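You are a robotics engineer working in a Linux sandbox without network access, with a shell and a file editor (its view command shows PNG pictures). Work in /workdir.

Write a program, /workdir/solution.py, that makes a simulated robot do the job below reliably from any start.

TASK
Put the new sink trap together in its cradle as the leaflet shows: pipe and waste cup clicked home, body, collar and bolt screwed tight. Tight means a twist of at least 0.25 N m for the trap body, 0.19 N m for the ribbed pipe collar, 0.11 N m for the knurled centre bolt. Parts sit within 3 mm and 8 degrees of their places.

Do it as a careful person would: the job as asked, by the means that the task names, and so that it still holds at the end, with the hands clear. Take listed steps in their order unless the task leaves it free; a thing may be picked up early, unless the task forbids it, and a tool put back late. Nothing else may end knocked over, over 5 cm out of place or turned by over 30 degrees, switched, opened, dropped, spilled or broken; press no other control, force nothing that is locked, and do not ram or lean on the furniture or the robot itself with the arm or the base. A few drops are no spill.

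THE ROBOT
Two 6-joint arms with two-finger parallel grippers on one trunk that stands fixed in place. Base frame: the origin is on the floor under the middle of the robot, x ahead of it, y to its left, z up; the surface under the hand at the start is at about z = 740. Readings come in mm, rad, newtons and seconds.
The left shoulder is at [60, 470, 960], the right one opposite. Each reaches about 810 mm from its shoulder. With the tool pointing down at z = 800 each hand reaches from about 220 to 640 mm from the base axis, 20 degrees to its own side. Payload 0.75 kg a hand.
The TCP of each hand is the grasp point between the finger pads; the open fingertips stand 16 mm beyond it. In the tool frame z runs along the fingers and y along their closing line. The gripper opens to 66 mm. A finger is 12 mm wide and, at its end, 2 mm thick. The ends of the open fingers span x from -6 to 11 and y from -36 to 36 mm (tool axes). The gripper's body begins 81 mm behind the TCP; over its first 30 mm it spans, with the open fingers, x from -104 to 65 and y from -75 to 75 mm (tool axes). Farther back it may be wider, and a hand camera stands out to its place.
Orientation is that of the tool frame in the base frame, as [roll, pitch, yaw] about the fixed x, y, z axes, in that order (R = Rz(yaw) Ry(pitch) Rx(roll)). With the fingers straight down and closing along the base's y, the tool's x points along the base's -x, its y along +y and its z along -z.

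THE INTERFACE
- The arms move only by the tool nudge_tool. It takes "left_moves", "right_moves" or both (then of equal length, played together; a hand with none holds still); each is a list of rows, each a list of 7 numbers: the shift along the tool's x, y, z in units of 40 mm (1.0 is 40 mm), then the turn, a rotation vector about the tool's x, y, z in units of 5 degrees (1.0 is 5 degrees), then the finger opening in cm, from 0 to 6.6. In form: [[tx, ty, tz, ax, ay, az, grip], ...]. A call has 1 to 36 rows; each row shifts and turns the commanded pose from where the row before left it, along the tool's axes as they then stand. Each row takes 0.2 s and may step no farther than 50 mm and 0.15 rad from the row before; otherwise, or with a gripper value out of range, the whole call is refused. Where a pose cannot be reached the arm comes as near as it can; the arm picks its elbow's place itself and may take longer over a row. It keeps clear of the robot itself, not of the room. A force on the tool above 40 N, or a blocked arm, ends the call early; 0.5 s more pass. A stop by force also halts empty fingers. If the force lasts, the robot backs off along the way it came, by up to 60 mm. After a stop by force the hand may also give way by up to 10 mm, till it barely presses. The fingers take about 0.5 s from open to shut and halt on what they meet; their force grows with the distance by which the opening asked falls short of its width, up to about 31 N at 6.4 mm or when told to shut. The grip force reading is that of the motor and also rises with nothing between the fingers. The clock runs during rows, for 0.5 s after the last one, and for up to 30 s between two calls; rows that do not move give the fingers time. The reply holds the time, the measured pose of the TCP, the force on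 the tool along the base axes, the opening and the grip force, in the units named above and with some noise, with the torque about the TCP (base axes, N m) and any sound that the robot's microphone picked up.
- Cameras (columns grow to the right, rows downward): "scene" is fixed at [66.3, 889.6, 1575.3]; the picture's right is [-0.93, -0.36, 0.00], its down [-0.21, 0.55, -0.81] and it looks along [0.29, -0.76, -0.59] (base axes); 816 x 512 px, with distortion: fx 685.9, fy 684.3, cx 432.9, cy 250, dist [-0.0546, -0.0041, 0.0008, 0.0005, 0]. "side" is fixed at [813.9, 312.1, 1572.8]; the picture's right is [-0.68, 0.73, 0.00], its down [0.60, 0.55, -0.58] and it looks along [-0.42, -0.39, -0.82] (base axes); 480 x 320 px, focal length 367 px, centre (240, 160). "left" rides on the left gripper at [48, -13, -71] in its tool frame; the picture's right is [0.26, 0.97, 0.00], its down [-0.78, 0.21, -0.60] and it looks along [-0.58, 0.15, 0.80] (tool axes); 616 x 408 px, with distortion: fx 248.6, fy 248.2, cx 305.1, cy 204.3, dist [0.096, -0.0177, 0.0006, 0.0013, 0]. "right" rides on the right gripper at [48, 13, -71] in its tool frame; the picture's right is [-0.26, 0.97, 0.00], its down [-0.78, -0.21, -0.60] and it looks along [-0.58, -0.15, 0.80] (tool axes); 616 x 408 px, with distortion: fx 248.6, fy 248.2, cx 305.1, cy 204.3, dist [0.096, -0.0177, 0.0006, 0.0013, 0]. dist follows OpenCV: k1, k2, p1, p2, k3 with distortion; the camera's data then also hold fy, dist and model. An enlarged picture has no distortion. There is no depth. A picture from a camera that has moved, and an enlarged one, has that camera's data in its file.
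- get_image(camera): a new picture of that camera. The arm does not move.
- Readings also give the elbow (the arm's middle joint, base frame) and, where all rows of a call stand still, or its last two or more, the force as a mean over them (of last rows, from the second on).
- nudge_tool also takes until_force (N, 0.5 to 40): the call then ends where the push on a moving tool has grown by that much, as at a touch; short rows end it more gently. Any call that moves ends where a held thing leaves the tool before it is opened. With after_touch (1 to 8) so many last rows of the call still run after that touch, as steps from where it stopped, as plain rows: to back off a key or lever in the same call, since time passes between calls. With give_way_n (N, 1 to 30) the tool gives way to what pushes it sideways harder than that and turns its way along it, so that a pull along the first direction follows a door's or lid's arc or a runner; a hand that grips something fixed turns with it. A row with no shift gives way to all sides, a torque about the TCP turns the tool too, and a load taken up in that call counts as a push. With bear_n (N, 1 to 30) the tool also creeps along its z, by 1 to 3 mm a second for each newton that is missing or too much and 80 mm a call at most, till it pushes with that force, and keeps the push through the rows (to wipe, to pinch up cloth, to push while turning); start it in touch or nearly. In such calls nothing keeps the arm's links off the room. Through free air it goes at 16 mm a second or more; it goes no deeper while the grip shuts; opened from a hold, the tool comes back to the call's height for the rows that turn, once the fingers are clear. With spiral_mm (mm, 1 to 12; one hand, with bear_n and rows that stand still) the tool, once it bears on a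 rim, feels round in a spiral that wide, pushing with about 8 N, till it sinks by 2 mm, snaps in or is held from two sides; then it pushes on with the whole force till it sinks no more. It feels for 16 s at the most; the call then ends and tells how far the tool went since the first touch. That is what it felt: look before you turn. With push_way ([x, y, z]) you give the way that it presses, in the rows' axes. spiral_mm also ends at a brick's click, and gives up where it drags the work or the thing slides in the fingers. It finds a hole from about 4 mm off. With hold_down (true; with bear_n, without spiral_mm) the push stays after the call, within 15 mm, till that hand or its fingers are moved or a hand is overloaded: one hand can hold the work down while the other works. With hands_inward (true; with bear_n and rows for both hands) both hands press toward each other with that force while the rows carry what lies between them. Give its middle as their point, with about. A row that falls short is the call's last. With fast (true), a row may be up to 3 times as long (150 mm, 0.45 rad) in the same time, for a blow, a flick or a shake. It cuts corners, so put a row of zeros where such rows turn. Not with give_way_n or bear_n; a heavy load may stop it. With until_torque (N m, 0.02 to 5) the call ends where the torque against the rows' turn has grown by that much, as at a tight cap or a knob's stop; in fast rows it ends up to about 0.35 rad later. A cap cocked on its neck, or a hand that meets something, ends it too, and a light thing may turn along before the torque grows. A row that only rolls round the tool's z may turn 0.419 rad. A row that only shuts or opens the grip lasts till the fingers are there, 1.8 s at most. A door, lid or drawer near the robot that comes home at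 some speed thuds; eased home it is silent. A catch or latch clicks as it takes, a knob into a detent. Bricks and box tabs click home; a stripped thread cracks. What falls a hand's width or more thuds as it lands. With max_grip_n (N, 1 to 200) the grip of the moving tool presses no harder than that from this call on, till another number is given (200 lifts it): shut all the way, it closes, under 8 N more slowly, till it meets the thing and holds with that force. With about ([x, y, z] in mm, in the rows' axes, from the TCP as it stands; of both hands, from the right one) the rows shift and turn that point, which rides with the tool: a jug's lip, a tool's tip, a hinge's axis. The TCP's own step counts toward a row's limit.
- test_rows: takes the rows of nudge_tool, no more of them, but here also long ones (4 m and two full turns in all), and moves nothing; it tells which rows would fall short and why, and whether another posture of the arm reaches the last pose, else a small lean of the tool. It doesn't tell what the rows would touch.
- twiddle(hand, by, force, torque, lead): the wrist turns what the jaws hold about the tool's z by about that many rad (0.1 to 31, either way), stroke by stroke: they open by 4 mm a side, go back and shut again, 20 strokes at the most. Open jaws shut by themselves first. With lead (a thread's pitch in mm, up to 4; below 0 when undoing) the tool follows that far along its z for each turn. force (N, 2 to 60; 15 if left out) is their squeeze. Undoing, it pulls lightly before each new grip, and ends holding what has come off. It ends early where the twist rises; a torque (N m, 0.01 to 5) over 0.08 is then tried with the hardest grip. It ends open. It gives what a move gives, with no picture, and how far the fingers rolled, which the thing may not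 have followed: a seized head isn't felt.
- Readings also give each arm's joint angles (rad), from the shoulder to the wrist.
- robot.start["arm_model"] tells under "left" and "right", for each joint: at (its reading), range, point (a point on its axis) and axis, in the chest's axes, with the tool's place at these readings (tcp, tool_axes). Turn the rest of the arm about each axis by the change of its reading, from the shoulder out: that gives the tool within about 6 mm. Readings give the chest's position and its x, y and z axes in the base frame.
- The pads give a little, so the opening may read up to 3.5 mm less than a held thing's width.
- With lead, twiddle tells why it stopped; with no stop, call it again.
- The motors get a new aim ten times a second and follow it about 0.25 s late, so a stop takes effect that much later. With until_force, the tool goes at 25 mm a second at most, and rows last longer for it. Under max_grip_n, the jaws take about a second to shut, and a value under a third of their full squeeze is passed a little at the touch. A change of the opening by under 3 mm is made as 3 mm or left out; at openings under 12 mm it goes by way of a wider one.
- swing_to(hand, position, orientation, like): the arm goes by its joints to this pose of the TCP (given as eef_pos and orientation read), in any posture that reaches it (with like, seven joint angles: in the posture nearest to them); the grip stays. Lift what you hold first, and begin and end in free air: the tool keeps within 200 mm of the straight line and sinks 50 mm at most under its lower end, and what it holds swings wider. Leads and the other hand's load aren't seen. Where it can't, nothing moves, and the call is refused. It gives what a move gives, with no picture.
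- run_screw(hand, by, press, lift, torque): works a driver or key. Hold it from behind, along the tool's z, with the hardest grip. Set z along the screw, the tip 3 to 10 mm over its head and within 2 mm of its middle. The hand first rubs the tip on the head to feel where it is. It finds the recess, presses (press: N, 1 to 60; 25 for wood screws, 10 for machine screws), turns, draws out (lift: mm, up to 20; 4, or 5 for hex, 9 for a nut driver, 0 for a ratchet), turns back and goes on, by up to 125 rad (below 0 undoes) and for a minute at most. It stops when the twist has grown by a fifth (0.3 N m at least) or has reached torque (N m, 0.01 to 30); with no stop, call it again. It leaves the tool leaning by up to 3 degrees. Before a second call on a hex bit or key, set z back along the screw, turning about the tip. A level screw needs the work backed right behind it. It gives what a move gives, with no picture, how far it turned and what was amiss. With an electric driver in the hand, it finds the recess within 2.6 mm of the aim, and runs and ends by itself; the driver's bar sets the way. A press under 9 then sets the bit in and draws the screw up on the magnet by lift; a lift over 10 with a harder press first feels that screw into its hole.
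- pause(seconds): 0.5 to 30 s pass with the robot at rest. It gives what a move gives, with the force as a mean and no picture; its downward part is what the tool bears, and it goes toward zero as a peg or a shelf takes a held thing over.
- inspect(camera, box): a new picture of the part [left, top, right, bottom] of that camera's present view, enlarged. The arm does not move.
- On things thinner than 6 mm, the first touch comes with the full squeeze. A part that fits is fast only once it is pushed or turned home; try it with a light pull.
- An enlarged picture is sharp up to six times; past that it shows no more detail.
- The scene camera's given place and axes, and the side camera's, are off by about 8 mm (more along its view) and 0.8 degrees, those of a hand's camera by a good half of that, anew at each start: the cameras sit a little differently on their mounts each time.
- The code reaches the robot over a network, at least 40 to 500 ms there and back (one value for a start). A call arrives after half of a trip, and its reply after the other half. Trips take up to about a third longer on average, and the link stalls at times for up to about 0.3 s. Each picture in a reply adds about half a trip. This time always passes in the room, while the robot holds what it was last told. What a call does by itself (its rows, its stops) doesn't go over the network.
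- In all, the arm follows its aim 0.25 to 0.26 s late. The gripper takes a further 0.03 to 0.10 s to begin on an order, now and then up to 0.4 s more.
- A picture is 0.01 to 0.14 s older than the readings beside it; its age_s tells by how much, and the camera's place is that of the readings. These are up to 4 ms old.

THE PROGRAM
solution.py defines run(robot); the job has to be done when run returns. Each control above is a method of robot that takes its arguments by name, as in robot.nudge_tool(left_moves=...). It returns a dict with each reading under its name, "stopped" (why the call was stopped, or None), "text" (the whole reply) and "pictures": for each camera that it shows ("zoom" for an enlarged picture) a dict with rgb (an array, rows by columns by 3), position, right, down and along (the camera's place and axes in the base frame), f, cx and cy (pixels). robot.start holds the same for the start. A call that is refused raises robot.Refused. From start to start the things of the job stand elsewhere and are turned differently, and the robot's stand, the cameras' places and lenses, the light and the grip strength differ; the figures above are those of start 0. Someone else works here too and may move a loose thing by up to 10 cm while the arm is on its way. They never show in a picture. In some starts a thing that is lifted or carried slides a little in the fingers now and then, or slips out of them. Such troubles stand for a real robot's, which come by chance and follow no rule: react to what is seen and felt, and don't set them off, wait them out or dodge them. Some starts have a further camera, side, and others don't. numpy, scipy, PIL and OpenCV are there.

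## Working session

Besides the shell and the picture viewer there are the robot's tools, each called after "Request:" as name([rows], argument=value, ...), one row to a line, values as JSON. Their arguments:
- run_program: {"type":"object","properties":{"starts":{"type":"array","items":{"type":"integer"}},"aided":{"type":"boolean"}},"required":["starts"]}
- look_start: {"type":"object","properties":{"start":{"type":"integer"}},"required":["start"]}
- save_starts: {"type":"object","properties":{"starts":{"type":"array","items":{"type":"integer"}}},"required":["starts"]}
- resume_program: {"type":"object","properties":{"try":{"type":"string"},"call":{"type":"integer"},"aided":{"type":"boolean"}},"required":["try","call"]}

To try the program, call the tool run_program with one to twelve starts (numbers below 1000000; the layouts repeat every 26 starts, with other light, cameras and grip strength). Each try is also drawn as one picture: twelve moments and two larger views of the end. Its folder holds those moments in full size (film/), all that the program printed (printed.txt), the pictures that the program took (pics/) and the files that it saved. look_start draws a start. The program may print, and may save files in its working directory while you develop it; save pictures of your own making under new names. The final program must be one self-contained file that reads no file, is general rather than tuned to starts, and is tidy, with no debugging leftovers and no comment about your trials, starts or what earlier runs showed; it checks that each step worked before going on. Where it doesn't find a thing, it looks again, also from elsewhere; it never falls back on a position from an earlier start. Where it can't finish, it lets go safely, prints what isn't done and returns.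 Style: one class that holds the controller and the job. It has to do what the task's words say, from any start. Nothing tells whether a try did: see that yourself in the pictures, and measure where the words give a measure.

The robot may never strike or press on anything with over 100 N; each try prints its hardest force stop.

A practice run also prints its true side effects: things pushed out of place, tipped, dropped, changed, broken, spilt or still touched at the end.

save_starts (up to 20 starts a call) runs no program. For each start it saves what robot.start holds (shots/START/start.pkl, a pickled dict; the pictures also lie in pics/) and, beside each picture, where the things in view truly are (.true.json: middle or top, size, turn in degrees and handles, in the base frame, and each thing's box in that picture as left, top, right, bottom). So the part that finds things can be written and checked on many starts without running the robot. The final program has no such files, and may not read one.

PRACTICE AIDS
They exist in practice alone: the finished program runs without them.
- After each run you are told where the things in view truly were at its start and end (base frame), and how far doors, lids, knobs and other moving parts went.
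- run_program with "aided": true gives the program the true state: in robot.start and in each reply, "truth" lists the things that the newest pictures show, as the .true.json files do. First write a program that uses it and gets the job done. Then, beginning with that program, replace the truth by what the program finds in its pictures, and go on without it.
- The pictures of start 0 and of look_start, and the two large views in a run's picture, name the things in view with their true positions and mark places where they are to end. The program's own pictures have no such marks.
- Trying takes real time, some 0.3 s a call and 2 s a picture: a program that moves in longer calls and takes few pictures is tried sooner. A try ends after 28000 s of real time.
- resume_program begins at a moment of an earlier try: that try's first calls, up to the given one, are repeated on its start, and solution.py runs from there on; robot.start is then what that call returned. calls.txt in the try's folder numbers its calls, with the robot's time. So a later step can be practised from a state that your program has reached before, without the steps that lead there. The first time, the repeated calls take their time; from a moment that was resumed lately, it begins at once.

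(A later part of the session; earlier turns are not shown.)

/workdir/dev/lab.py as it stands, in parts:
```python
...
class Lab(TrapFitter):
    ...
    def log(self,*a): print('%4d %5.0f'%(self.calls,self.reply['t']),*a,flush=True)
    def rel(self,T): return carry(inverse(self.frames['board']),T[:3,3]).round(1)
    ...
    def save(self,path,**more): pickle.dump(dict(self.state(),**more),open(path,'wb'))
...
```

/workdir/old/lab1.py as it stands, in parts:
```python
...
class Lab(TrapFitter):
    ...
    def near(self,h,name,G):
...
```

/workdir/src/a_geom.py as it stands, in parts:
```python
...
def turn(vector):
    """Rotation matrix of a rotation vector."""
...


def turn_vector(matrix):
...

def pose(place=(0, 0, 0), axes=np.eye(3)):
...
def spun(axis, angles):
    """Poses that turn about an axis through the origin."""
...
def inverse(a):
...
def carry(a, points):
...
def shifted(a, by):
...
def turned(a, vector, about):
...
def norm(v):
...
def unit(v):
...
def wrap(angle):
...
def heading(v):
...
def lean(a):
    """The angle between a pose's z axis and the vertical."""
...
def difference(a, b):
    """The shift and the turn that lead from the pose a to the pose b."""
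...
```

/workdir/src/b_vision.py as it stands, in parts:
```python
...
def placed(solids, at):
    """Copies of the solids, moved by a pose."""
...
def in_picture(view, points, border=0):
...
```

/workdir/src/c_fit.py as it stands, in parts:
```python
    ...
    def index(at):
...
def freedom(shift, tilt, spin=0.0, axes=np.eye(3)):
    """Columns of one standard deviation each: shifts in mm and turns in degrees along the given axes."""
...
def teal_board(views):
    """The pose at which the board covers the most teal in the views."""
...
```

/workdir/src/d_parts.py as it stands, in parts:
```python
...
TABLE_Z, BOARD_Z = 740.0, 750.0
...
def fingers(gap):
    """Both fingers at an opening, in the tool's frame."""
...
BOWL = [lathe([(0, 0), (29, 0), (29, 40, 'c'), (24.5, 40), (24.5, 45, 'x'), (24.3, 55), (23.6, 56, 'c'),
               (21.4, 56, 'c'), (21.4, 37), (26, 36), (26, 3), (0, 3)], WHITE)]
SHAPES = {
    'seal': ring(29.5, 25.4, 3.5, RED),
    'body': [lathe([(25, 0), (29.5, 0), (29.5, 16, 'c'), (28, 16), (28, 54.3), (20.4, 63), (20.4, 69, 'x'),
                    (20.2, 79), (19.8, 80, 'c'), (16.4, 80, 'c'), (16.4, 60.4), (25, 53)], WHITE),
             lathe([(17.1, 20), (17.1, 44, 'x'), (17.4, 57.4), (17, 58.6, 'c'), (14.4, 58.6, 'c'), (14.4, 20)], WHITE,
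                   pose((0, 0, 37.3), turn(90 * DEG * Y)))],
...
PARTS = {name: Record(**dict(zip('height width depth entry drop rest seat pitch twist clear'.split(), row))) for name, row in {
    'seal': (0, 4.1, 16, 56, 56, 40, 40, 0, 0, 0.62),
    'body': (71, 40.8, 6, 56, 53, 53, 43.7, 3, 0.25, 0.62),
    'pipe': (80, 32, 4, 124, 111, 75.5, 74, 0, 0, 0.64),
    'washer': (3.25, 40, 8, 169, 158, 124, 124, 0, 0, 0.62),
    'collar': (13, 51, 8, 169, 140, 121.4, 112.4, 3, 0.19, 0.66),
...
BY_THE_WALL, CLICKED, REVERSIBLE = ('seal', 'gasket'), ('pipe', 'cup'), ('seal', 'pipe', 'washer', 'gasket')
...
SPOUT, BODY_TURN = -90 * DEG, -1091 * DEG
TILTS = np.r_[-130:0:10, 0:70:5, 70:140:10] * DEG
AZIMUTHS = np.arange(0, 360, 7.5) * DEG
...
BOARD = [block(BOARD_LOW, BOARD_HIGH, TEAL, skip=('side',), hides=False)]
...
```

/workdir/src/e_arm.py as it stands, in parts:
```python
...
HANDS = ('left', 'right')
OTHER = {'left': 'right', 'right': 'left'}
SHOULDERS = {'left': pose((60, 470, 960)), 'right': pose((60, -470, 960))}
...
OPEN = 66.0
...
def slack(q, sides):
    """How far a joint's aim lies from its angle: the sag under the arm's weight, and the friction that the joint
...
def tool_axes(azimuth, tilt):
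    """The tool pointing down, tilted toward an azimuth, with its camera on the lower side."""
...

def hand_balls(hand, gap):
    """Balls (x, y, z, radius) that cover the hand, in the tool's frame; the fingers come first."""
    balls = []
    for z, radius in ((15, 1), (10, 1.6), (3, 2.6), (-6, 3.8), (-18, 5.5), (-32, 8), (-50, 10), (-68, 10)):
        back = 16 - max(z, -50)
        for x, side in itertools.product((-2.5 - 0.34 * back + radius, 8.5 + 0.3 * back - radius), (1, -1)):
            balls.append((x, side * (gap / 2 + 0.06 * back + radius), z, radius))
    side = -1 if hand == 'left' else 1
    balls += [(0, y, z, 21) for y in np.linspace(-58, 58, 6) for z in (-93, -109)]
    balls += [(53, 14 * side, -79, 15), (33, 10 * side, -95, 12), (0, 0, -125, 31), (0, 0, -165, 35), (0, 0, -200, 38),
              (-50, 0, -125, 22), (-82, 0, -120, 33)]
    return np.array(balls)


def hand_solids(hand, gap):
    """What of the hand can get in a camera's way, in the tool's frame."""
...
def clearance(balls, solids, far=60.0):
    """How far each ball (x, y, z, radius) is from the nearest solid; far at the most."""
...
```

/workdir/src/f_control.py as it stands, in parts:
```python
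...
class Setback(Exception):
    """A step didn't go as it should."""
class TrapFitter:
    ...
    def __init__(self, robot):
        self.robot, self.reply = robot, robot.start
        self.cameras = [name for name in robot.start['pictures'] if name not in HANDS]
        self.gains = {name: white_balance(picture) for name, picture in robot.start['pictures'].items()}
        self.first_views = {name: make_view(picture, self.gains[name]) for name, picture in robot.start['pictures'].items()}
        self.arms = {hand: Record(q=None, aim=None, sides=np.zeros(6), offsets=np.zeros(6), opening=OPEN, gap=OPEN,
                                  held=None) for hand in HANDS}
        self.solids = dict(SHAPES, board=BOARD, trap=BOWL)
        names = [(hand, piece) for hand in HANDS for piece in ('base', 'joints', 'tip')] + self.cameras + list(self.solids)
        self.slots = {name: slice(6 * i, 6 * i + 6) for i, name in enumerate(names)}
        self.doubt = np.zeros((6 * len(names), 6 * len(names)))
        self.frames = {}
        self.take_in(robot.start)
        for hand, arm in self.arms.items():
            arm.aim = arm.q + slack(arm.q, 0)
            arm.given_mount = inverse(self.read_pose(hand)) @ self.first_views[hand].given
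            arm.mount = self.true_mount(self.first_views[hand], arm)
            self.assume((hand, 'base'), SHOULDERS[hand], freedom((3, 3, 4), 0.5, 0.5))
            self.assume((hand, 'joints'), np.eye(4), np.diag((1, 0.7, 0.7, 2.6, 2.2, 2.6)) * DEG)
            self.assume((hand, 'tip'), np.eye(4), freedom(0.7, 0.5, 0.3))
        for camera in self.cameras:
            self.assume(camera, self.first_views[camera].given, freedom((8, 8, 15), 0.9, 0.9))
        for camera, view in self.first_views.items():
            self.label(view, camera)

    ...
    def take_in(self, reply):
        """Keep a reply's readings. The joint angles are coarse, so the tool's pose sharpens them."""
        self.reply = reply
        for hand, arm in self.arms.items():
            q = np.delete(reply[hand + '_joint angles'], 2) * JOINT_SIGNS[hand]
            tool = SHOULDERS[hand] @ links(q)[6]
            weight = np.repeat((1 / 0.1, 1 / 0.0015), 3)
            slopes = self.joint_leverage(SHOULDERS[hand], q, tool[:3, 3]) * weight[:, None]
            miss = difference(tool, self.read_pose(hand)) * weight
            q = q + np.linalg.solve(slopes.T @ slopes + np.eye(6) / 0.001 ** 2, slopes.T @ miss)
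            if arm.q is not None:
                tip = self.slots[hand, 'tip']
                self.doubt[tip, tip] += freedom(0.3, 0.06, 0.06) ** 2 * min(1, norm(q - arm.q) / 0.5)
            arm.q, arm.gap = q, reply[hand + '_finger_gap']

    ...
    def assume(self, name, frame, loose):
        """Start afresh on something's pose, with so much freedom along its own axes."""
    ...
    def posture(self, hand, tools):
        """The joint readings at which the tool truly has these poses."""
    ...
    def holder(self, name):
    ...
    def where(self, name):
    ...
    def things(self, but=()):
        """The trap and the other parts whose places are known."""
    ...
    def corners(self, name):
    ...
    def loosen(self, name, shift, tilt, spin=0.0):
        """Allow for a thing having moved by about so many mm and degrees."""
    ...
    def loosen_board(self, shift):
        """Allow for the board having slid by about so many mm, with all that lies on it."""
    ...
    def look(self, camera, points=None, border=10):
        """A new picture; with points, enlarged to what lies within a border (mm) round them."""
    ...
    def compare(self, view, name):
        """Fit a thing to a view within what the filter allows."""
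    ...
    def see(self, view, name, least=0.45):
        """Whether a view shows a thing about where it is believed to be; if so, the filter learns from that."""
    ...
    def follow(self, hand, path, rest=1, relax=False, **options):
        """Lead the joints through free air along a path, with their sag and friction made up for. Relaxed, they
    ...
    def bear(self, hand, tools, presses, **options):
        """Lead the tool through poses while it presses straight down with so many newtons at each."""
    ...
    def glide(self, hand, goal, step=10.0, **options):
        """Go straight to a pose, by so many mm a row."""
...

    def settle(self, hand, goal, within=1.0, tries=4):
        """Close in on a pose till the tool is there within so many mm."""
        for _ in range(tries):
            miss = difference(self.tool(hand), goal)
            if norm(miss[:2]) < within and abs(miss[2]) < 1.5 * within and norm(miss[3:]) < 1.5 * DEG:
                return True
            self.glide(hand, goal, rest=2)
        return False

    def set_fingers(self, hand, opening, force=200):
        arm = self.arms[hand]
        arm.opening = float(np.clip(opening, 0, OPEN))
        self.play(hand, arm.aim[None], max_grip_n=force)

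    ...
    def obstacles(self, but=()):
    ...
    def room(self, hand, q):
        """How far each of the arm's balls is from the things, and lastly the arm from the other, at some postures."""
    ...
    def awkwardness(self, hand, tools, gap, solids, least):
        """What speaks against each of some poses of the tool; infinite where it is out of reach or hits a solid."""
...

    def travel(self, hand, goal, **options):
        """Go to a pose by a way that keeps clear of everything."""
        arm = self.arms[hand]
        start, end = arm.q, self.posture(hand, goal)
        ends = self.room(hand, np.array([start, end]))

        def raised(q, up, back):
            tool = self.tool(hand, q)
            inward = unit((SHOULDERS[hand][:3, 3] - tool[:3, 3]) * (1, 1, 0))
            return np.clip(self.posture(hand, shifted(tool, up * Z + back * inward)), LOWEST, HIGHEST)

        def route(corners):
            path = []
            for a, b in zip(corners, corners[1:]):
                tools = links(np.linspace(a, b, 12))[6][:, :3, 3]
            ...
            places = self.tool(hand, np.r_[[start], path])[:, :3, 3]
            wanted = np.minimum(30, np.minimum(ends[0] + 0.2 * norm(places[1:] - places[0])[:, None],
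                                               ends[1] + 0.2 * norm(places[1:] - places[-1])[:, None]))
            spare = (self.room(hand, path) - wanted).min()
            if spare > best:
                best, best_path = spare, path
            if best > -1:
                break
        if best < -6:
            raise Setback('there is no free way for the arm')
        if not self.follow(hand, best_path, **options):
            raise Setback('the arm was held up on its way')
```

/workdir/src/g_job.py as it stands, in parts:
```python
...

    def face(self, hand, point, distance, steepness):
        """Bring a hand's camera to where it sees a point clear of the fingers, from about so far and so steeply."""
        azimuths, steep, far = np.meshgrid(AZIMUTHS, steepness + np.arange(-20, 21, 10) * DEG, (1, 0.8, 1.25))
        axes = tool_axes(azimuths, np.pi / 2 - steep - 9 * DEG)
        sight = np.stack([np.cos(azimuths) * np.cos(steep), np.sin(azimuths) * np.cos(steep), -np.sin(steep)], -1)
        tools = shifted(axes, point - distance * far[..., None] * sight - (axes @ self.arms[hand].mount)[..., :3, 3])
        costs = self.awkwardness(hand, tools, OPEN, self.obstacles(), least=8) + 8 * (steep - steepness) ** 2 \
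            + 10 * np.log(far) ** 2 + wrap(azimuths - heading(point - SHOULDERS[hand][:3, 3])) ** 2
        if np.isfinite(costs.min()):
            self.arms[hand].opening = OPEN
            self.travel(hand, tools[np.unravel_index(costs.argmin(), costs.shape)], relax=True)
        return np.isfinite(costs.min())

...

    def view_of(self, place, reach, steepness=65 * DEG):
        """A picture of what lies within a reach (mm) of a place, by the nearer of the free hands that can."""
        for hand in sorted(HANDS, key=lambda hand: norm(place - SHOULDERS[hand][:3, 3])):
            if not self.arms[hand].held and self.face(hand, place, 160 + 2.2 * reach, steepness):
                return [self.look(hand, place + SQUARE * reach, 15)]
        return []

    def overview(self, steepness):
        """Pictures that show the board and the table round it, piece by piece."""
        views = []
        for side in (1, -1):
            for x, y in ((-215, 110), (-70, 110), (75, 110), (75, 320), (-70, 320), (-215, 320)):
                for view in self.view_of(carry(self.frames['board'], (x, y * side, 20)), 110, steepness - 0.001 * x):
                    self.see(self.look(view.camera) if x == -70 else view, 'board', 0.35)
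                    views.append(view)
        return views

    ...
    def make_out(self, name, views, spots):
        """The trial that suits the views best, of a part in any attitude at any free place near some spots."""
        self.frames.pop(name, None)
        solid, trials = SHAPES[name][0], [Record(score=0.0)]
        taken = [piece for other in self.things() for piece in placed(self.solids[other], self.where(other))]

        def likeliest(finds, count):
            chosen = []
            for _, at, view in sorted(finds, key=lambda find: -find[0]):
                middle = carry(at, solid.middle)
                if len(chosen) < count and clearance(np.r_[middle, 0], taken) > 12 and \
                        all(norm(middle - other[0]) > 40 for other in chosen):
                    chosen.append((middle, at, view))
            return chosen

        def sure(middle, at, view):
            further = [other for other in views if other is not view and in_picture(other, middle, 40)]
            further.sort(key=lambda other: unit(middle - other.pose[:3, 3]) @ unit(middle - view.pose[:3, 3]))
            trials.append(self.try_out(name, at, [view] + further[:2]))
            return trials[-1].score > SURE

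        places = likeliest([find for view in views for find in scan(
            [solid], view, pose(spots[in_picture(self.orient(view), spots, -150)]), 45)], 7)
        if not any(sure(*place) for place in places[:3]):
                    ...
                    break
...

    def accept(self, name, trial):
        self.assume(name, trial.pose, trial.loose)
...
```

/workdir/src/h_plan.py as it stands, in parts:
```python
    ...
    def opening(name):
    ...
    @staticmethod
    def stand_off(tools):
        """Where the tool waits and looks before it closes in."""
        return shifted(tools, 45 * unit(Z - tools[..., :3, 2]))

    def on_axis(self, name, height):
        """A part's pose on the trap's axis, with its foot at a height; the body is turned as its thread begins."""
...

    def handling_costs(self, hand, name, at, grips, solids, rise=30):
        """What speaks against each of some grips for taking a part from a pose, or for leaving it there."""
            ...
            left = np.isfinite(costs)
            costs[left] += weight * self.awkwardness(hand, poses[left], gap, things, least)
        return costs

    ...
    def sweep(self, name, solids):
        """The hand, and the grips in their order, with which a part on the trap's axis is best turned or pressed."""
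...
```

```bash
cd /workdir; python - <<'EOF'
import re
p='src/g_job.py'; s=open(p).read()
a=s.index("    def face("); b=s.index("    def view_of(")
s=s[:a]+'''    def face(self, hand, point, distance, steepness, solids=()):
        """Bring a hand's camera to where it sees a point clear of the fingers, from about so far and so steeply."""
        azimuths, steep, far = np.meshgrid(AZIMUTHS, steepness + np.arange(-20, 21, 10) * DEG, (1, 0.8, 1.25))
        axes = tool_axes(azimuths, np.pi / 2 - steep - (9 if steepness > 30 * DEG else 16) * DEG)
        sight = np.stack([np.cos(azimuths) * np.cos(steep), np.sin(azimuths) * np.cos(steep), -np.sin(steep)], -1)
        tools = shifted(axes, point - distance * far[..., None] * sight - (axes @ self.arms[hand].mount)[..., :3, 3])
        costs = self.awkwardness(hand, tools, OPEN, self.obstacles() + list(solids), least=8) + 10 * np.log(far) ** 2 \\
            + 8 * (steep - steepness) ** 2 + wrap(azimuths - heading(point - SHOULDERS[hand][:3, 3])) ** 2
        if np.isfinite(costs.min()):
            self.arms[hand].opening = OPEN
            self.travel(hand, tools[np.unravel_index(costs.argmin(), costs.shape)], relax=True)
        return np.isfinite(costs.min())

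    def find_board(self):
        """Find the board by its colour, and from it and the bowl how the cameras truly stand."""
        views = [self.first_views[camera] for camera in self.cameras]
        self.assume('board', teal_board(views), freedom((25, 25, 0), 0, 2))
        self.solids['board'] = BOARD + BOWL
        if not any([self.see(view, 'board', 0.5) for view in views + [self.first_views[hand] for hand in HANDS]]):
            raise Setback('the board is not in sight')

    def find_bowl(self, views):
        self.solids['board'] = BOARD
        self.assume('trap', self.frames['board'], freedom((1.5, 1.5, 0.1), 0.2))
        board, trap = self.slots['board'], self.slots['trap']
        self.doubt[trap] += self.doubt[board]
        self.doubt[:, trap] += self.doubt[:, board]
        if not any([self.see(view, 'trap') for view in views if in_picture(view, self.frames['trap'][:3, 3], 40)]):
            raise Setback('the bowl is not in its cradle')

'''+s[b:]
s=s.replace("""                    self.see(self.look(view.camera) if x == -70 else view, 'board', 0.35)
""","""                    self.see(self.look(view.camera) if x == -70 else view, 'board')
""")
s=s.replace("""                if len(chosen) < count and clearance(np.r_[middle, 0], taken) > 12 and \\
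                        all(norm(middle - other[0]) > 40 for other in chosen):
""","""                sight = np.c_[middle + np.outer((-15, 0, 15), unit(view.pose[:3, 3] - middle)), np.zeros(3)]
                if len(chosen) < count and clearance(sight, taken).min() > 9 and \\
                        all(norm(middle - other) > 25 for other in middles) and \\
                        all(norm(middle - other[0]) > 40 for other in chosen):
""")
s=s.replace("""        taken = [piece for other in self.things() for piece in placed(self.solids[other], self.where(other))]
""","""        taken = [piece for other in self.things() for piece in placed(self.solids[other], self.where(other))]
        middles = [carry(piece.at, piece.middle) for piece in taken]
""")
s=s.replace("trials[-1].score > SURE","trials[-1].score > PARTS[name].clear")
a=s.index("    def accept(")
s=s[:a]+'''    def recognise(self, name, views, spots):
        """Whether the views show a part near one of the spots; a doubtful find gets a closer look."""
        trial = self.make_out(name, views, spots)
        if 0.4 < trial.score < PARTS[name].clear:
            middle = carry(trial.pose, SHAPES[name][0].middle)
            closer = [view for steepness in (65, 40) for view in self.view_of(middle, 55, steepness * DEG)]
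            trial = self.make_out(name, closer, np.array([[*middle[:2], BOARD_Z]]))
        if trial.score < PARTS[name].clear - 0.14:
            return False
        if name in REVERSIBLE and lean(trial.pose) > 90 * DEG:
            trial.pose = trial.pose @ turned(np.eye(4), np.pi * X, SHAPES[name][0].middle)
        self.assume(name, trial.pose, trial.loose)
        for view in trial.views:
            self.see(view, name)
        return True

    def survey(self, names):
        """Search the whole table for some parts, from other angles if need be."""
        spots = np.stack(np.meshgrid(np.arange(-240, 160, 90), np.arange(-450, 451, 90), 0), -1).reshape(-1, 3)
        for steepness in (62, 48, 72):
            views = self.overview(steepness * DEG)
            if 'trap' not in self.frames:
                self.find_bowl(views)
            names = [name for name in names if not self.recognise(name, views, carry(self.frames['board'], spots))]
            if not names:
                return
        raise Setback('not found: ' + ', '.join(names))

    def find(self, name, near):
        """Search for a part round a place, then everywhere."""
        self.frames.pop(name, None)
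        place = np.r_[near[:2], BOARD_Z]
        spots = place + np.stack(np.meshgrid(*[(-90, 0, 90)] * 2, 0), -1).reshape(-1, 3)
        if not self.recognise(name, self.view_of(place, 130), spots):
            self.survey([name])
'''
open(p,'w').write(s)
EOF
cat > src/i_job.py <<'EOF'

    # -------- handling

    def park(self, hand):
        self.travel(hand, PARKED[hand], relax=True)

    def check(self, camera, name):
        """Whether a close picture shows a part about where it is believed to be."""
        return self.see(self.look(camera, self.corners(name)), name)

    def check_at_trap(self, camera, name):
        """The same for a part at the trap, which the picture places anew as well."""
        points = np.r_[self.corners('trap'), self.corners(name)]
        view = self.look(camera, points[points[:, 2] > self.where(name)[2, 3] - 90])
        self.loosen_board(0.3)
        self.loosen('trap', (0.3, 0.3, 0.05), 0.15)
        if not self.see(view, 'trap') and self.compare(view, 'trap').count > 60:
            self.loosen_board(4)
            self.see(view, 'trap')
        return self.see(view, name)

    def close_on(self, hand, name):
        """Grip a part, and make sure that it is between the fingers."""
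        width = PARTS[name].width
        self.set_fingers(hand, width - 3 if name == 'washer' else 0)
        if not max(width - 4, 2) < self.arms[hand].gap < width + 2:
            raise Setback(f'the fingers did not close on the {name}')

    def open_from(self, hand, name):
        """Ease off and let go of a part."""
        arm, at = self.arms[hand], self.where(name)
        self.bear(hand, self.tool(hand)[None], 0)
        if arm.held:
            arm.held = None
            self.assume(name, at, freedom(1.5, 3, 2 * (name == 'body')))
        self.set_fingers(hand, self.opening(name))
        arm.aim = arm.q + slack(arm.q, arm.sides)

    def withdraw(self, hand):
        self.glide(hand, self.stand_off(self.tool(hand)), relax=True)

    def take(self, hand, name, grip):
        """Pick a part up with a grip; False if a close look shows that it lies otherwise than was planned for."""
        arm = self.arms[hand]
        arm.opening = self.opening(name)
        self.travel(hand, self.stand_off(self.frames[name] @ grip), rest=2)
        self.loosen(name, (2, 2, 0.5), 1 if lean(self.frames[name]) < 2 * DEG else 5, 3 * (name == 'body'))
        for share in (0.35, 0):
            if not self.check(hand, name):
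                raise Setback(f'the {name} is not where it was')
            if not np.isfinite(self.handling_costs(hand, name, self.frames[name], grip[None], self.obstacles([name]))[0]):
                return False
            self.glide(hand, self.stand_off(self.frames[name] @ grip, share), 8, rest=2)
        if not self.settle(hand, self.frames[name] @ grip, 1.2, 2.5):
            raise Setback(f'the fingers did not get round the {name}')
        self.close_on(hand, name)
        self.assume(name, inverse(self.tool(hand)) @ self.frames[name], freedom(1.5, 4, 3 * (name == 'body')))
        arm.held = name
        self.glide(hand, shifted(self.tool(hand), 30 * Z))
        if not self.check(hand, name):
            raise Setback(f'the {name} did not come up')
        return True

    def best_spin(self, hand, name, at, rise):
        """The turn about its own axis with which the held part is best brought to a pose."""
        spins = spun(Z, np.r_[0, 4, -4] * DEG if name == 'body' else AZIMUTHS)
        costs = self.handling_costs(hand, name, at, spins @ inverse(self.frames[name]), self.obstacles(), rise, leniency=3)
        if not np.isfinite(costs.min()):
            raise Setback(f'the {name} is held so that it cannot be placed')
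        return spins[0 if name == 'body' and np.isfinite(costs[0]) else costs.argmin()]

    def put_down(self, hand, name, at):
        """Set the held part down on the board."""
        at = at @ self.best_spin(hand, name, at, 30)
        self.travel(hand, shifted(at, 25 * Z) @ inverse(self.frames[name]), rest=2)
        self.loosen(name, 0.5, 2, 1 * (name == 'body'))
        self.see(self.look(hand), 'board')
        if not self.check(hand, name):
            raise Setback(f'the {name} has left the hand')
        self.settle(hand, shifted(at, 3 * Z) @ inverse(self.frames[name]))
        self.glide(hand, shifted(self.tool(hand), -(self.corners(name)[:, 2].min() - BOARD_Z + 1.5) * Z), 1.5, rest=2)
        self.open_from(hand, name)
        self.withdraw(hand)
        if not self.check(hand, name):
            raise Setback(f'the {name} did not stay where it was put')

    def fetch(self, name, aside=False):
        """Get a part into a hand so that it can be fitted, or only set it aside."""
        for _ in range(6):
            plan = self.plan(name, aside)
            if not np.isfinite(plan.cost):
                raise Setback(f'there is no way to take the {name}')
            if self.take(plan.hand, name, plan.grip):
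                if plan.stop is not None:
                    self.put_down(plan.hand, name, plan.stop)
                if aside or plan.stop is None:
                    return
        raise Setback(f'the {name} could not be taken')

    # -------- fitting

    def offset(self, name):
        """How high a part's foot is on the trap's axis, how far beside it, and how much the part leans."""
        local = inverse(self.frames['trap']) @ self.where(name)
        return local[2, 3], norm(local[:2, 3]), lean(local)

    def engaged(self, name):
        height, beside, tilt = self.offset(name)
        return beside < 6 and tilt < 25 * DEG and PARTS[name].seat - 4 < height < PARTS[name].entry + 12

    def watch(self, worker, name, tools):
        """Bring the other hand's camera to the side of where the worker's hand will be."""
        part = PARTS[name]
        busy = [solid for tool in tools for solid in placed(hand_solids(worker, OPEN), tool)]
        if not self.face(OTHER[worker], self.on_axis(name, part.drop)[:3, 3], 260, 17 * DEG, busy):
            raise Setback('there is no place to watch from')

    def insert(self, hand, name):
        """Line the held part up over the trap, lower it in and let go."""
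        part, watcher = PARTS[name], OTHER[hand]
        spin = self.best_spin(hand, name, self.on_axis(name, part.drop + 1.5), part.entry - part.drop + 20)

        def tool_at(height):
            return self.on_axis(name, height) @ spin @ inverse(self.frames[name])

        self.watch(hand, name, [tool_at(part.drop), self.stand_off(tool_at(part.entry))])
        self.travel(hand, tool_at(part.entry + 18), rest=2)
        self.loosen(name, 1, 3, 2 * (name == 'body'))
        for _ in range(4):
            if not any([self.check_at_trap(camera, name) for camera in (hand, watcher)]):
                raise Setback(f'the {name} has left the hand')
            self.settle(hand, tool_at(part.entry + 3), 0.6)
            self.loosen(name, 0.2, 0.3)
            self.check_at_trap(watcher, name)
            self.settle(hand, tool_at(part.entry + 2), 0.5, tries=6)
            self.glide(hand, tool_at(max(part.drop, part.entry - 5)), 1.5, rest=2)
            if part.entry - part.drop < 2:
                break
            self.loosen(name, 0.7, 2)
            if self.check_at_trap(watcher, name) and self.offset(name)[0] < part.entry - 1.5 and self.offset(name)[1] < 3:
                self.glide(hand, tool_at(part.drop), 3, rest=2)
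                break
            self.glide(hand, shifted(self.tool(hand), 10 * Z), 3, rest=2)
            self.loosen(name, 1, 3)
        else:
            raise Setback(f'the {name} does not go in')
        self.open_from(hand, name)
        self.withdraw(hand)
        self.find_on_trap(name, (watcher, hand), part.rest)

    def find_on_trap(self, name, cameras, expected):
        """See how far a part has gone onto the trap."""
        part = PARTS[name]
        yaw = spun(Z, heading(self.where(name)[:3, 0]) - heading(self.on_axis(name, 0)[:3, 0]))
        self.assume(name, self.on_axis(name, expected) @ yaw, freedom((0.7, 0.7, 1), 1, 4 * (name == 'body')))
        if not any([self.check_at_trap(camera, name) for camera in cameras]):
            raise Setback(f'the {name} is not on the trap')

    def press(self, hand, name):
        """Push a gripped part home, a little harder each time, till it clicks."""
        goal, clicks = shifted(self.tool(hand), -1.5 * Z), self.clicks
        for force in range(4, 28, 2):
            self.bear(hand, np.array([goal, goal]), force)
            if self.clicks > clicks:
                break
        self.bear(hand, np.array([goal, goal]), np.array([force / 2, 1]))
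        return self.clicks > clicks

    def stroke(self, hand, name, angle, idle, careful):
        """Turn a gripped part clockwise by an angle, or till it is tight; idle collects the torques of turning freely."""
        part, start, at = PARTS[name], self.tool(hand), self.on_axis(name, self.offset(name)[0])
        done, twist = 0.0, 0.0
        self.bear(hand, start[None], 4)
        while done < angle - 1e-6 and twist < part.twist * TIGHTER:
            step = min(angle - done, (7.5 if twist < 0.08 else 3) * DEG if careful else angle)
            angles = -np.linspace(done, done + step, int(step / (6 * DEG)) + 2)[1:]
            path = [shifted(turned(start, a * at[:3, 2], at[:3, 3]), part.pitch * a / (2 * np.pi) * Z) for a in angles]
            if not self.bear(hand, np.array(path), 4):
                raise Setback(f'the hand was held up while turning the {name}')
            done += step
            idle.append(self.reply[hand + '_ft_torque'][2])
            twist = idle[-1] - np.median([IDLE_TORQUE] * 2 + idle)
        change = turn_vector(self.tool(hand) @ inverse(start))[2]
        self.frames[name] = self.frames[name] @ pose(part.pitch * change / (2 * np.pi) * Z, turn(change * Z))
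        self.loosen(name, 0.15, 0.2, 2 * (name == 'body'))
        return twist

    def screw(self, hand, name, grips):
        """Screw a part down, stroke by stroke, till it is tight."""
        part, idle, angle = PARTS[name], [], (len(grips) - 1) * AZIMUTHS[1]
        for count in range(int(1.6 * (part.rest - part.seat) / part.pitch * 2 * np.pi / angle) + 6):
            left = self.offset(name)[0] - part.seat - part.pitch * angle / (2 * np.pi)
            twist = self.stroke(hand, name, angle, idle, careful=left < 1.2)
            if twist >= part.twist * TIGHTER:
                return True
            self.open_from(hand, name)
            tools = self.on_axis(None, self.offset(name)[0]) @ grips[::-1]
            self.follow(hand, self.posture(hand, tools), rest=2)
            if count % 3 == 1:
                self.loosen(name, (0.2, 0.2, 0.6), 0.3)
                if not self.check_at_trap(OTHER[hand], name):
                    raise Setback(f'the {name} is not on its thread')
            self.close_on(hand, name)
        return False

    def fasten(self, name):
        """Take a part that rests on the trap, and click it home or screw it tight."""
        _, hand, grips = self.sweep(name, self.obstacles([name]))
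        if not hand:
            raise Setback(f'there is no room to work on the {name}')
        at = self.on_axis(None, self.offset(name)[0])
        self.watch(hand, name, np.r_[at @ grips[::4], self.stand_off(at @ grips[[0, -1]])])
        self.arms[hand].opening = self.opening(name)
        self.travel(hand, self.stand_off(at @ grips[0]), rest=2)
        self.check_at_trap(hand, name)
        tool = self.on_axis(None, self.offset(name)[0]) @ grips[0]
        self.glide(hand, tool, 8, rest=2)
        self.settle(hand, tool)
        self.close_on(hand, name)
        fast = self.press(hand, name) if name in CLICKED else self.screw(hand, name, grips)
        self.open_from(hand, name)
        self.withdraw(hand)
        self.find_on_trap(name, (OTHER[hand], hand), PARTS[name].seat)
        if not fast:
            raise Setback(f'the {name} did not become fast')

    def join(self, name):
        """Make a part that sits in its place a piece of the trap."""
        height, beside, tilt = self.offset(name)
        if abs(height - PARTS[name].seat) > 1.5 or beside > 2.5 or tilt > 4 * DEG:
            raise Setback(f'the {name} is not in its place')
        yaw = heading((inverse(self.frames['trap']) @ self.frames.pop(name))[:3, 0])
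        self.solids['trap'] = self.solids['trap'] + placed(SHAPES[name], pose(PARTS[name].seat * Z, turn(yaw * Z)))
        self.done.append(name)

    def install(self, name):
        self.fetch(name)
        self.insert(self.holder(name), name)
        if PARTS[name].pitch or name in CLICKED:
            self.fasten(name)
        self.join(name)
EOF
python - <<'EOF'
p='/workdir/src/f_control.py'; s=open(p).read()
s=s.replace("""        self.frames = {}
        self.take_in""","""        self.frames, self.done, self.clicks = {}, [], 0
        self.take_in""")
s=s.replace("""        self.reply = reply
        for hand, arm in self.arms.items():
            q = np""","""        self.reply = reply
        self.clicks += 'snap' in reply.get('text', '')
        for hand, arm in self.arms.items():
            q = np""")
a=s.index("    def settle("); b=s.index("    def set_fingers(")
s=s[:a]+'''    def settle(self, hand, goal, within=1.0, passable=0.0, tries=4):
        """Close in on a pose till the tool is there within so many mm; whether it then is passably near."""
        for left in range(tries, -1, -1):
            miss = difference(self.tool(hand), goal)
            miss = max(norm(miss[:2]), abs(miss[2]) / 1.5, norm(miss[3:]) / (1.5 * DEG) * within)
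            if miss < within or not left:
                return miss < max(within, passable)
            self.glide(hand, goal, rest=2)

'''+s[b:]
s=s.replace("""        start, end = arm.q, self.posture(hand, goal)
        ends = self.room(hand, np.array([start, end]))
""","""        start, end = arm.q, self.posture(hand, goal)
        ends = self.room(hand, np.array([start, end]))
        in_the_way = make_way and norm(self.tool(OTHER[hand])[:3, 3] - PARKED[OTHER[hand]][:3, 3]) > 20
""")
s=s.replace("def travel(self, hand, goal, **options):\n        \"\"\"Go to a pose by a way that keeps clear of everything.\"\"\"","def travel(self, hand, goal, make_way=True, **options):\n        \"\"\"Go to a pose by a way that keeps clear of everything; the other arm makes way if it has to.\"\"\"")
s=s.replace("""        if best < -6:
            raise""","""        if in_the_way and (best < -1 or ends[1, -1] < 15):
            self.travel(OTHER[hand], PARKED[OTHER[hand]], make_way=False, relax=True)
            return self.travel(hand, goal, make_way=False, **options)
        if best < -6:
            raise""")
open(p,'w').write(s)
p='/workdir/src/e_arm.py'; s=open(p).read()
s=s.replace("""def hand_balls(""","""PARKED = {hand: pose((280, side * 400, 1030)) @ tool_axes(0, 0.1) for hand, side in zip(HANDS, (1, -1))}


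def hand_balls(""")
open(p,'w').write(s)
p='/workdir/src/d_parts.py'; s=open(p).read()
s=s.replace("TILTS = np.r_","""# The wrist's own friction shows in the torque reading, and threads are turned somewhat tighter than they need to be.
IDLE_TORQUE, TIGHTER = 0.07, 1.25
TILTS = np.r_""")
open(p,'w').write(s)
p='/workdir/src/h_plan.py'; s=open(p).read()
s=s.replace("def stand_off(tools):","def stand_off(tools, share=1.0):").replace("45 * unit(Z - tools","45 * share * unit(Z - tools")
s=s.replace("solids, rise=30):","solids, rise=30, leniency=0):").replace("gap, things, least)\n","gap, things, least - leniency)\n")
open(p,'w').write(s)
EOF
cat >> dev/lab.py <<'EOF'
    def st(self,hand):
        r=self.reply; return 'gap %.1f gf %.0f F %s Tz %.2f tcp %s'%(r[hand+'_finger_gap'],r[hand+'_grip_force'],r[hand+'_contact_force'],r[hand+'_ft_torque'][2],self.rel(self.tool(hand)))
    def close_on(self,hand,name):
        try: super().close_on(hand,name)
        finally:
            if not getattr(self,'quiet',0): self.log('  shut',hand,name,self.st(hand))
    def open_from(self,hand,name):
        if self.arms[hand].held: self.log('  open',hand,name,'at',self.rel(self.where(name)),self.st(hand))
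        super().open_from(hand,name)
    def plan(self,name,*a,**k):
        p=super().plan(name,*a,**k)
        self.log('plan',name,a,k,'NONE' if not np.isfinite(p.cost) else '%s %.1f t%d'%(p.hand,p.cost,round((np.pi-lean(p.grip))/DEG)*(1 if p.grip[2,0]<=0 else -1))+(' via(%d,%d%s)'%(*self.rel(p.stop)[:2],' lying' if lean(p.stop)>.5 else '') if p.stop is not None else ''))
        return p
    def settle(self,hand,goal,*a,**k):
        c=self.calls; ok=super().settle(hand,goal,*a,**k); m=difference(goal,self.tool(hand))
        self.log('  settle',ok,self.calls-c,m[:3].round(1),'%.1fdeg'%(norm(m[3:])/DEG)); return ok
    def stroke(self,hand,name,angle,idle,careful):
        n=len(idle); self.quiet=1; t=super().stroke(hand,name,angle,idle,careful); T=self.where(name)
        self.log('  stroke',name,'%.0f'%(angle/DEG),'z %.1f'%self.offset(name)[0],'yaw %.0f'%(heading(T[:3,0])/DEG),'gap',self.arms[hand].gap,idle[n:],'twist %.2f'%t); return t
    def join(self,name):
        self.quiet=0; self.log('join',name,np.round(self.offset(name),2)); super().join(name)
    def recognise(self,name,views,spots):
        self.trials=[]; ok=super().recognise(name,views,spots); self.log('recognise',name,ok,' '.join(self.trials[:6]),len(self.trials)); return ok
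    def try_out(self,name,at,views):
        r=super().try_out(name,at,views); getattr(self,'trials',[]).append('%.2f@(%d,%d)T%d'%(r.score,*self.rel(r.pose)[:2],lean(r.pose)/DEG)); return r
    def press(self,hand,name):
        c=self.calls; ok=super().press(hand,name); self.log('  press',ok,2+2*(self.calls-c-1),'N',self.st(hand)); return ok
EOF
cat > solution.py <<'EOF'
import sys; sys.path.insert(0,'/workdir/dev')
from lab import *
def run(robot):
    L=Lab(robot)
    L.find_board()
    L.survey(["seal","washer","body","cup","pipe","collar","bolt",'gasket','flange','stopper'])
    try:
        for name in PARTS:
            L.save('before_%s.pkl'%name); L.log('=====',name)
            L.install(name)
    except Setback as e: L.log('SETBACK',e)
EOF
python -c "
import sys; sys.path.insert(0,'dev')
from lab import *"
```

```text
(no output)
```

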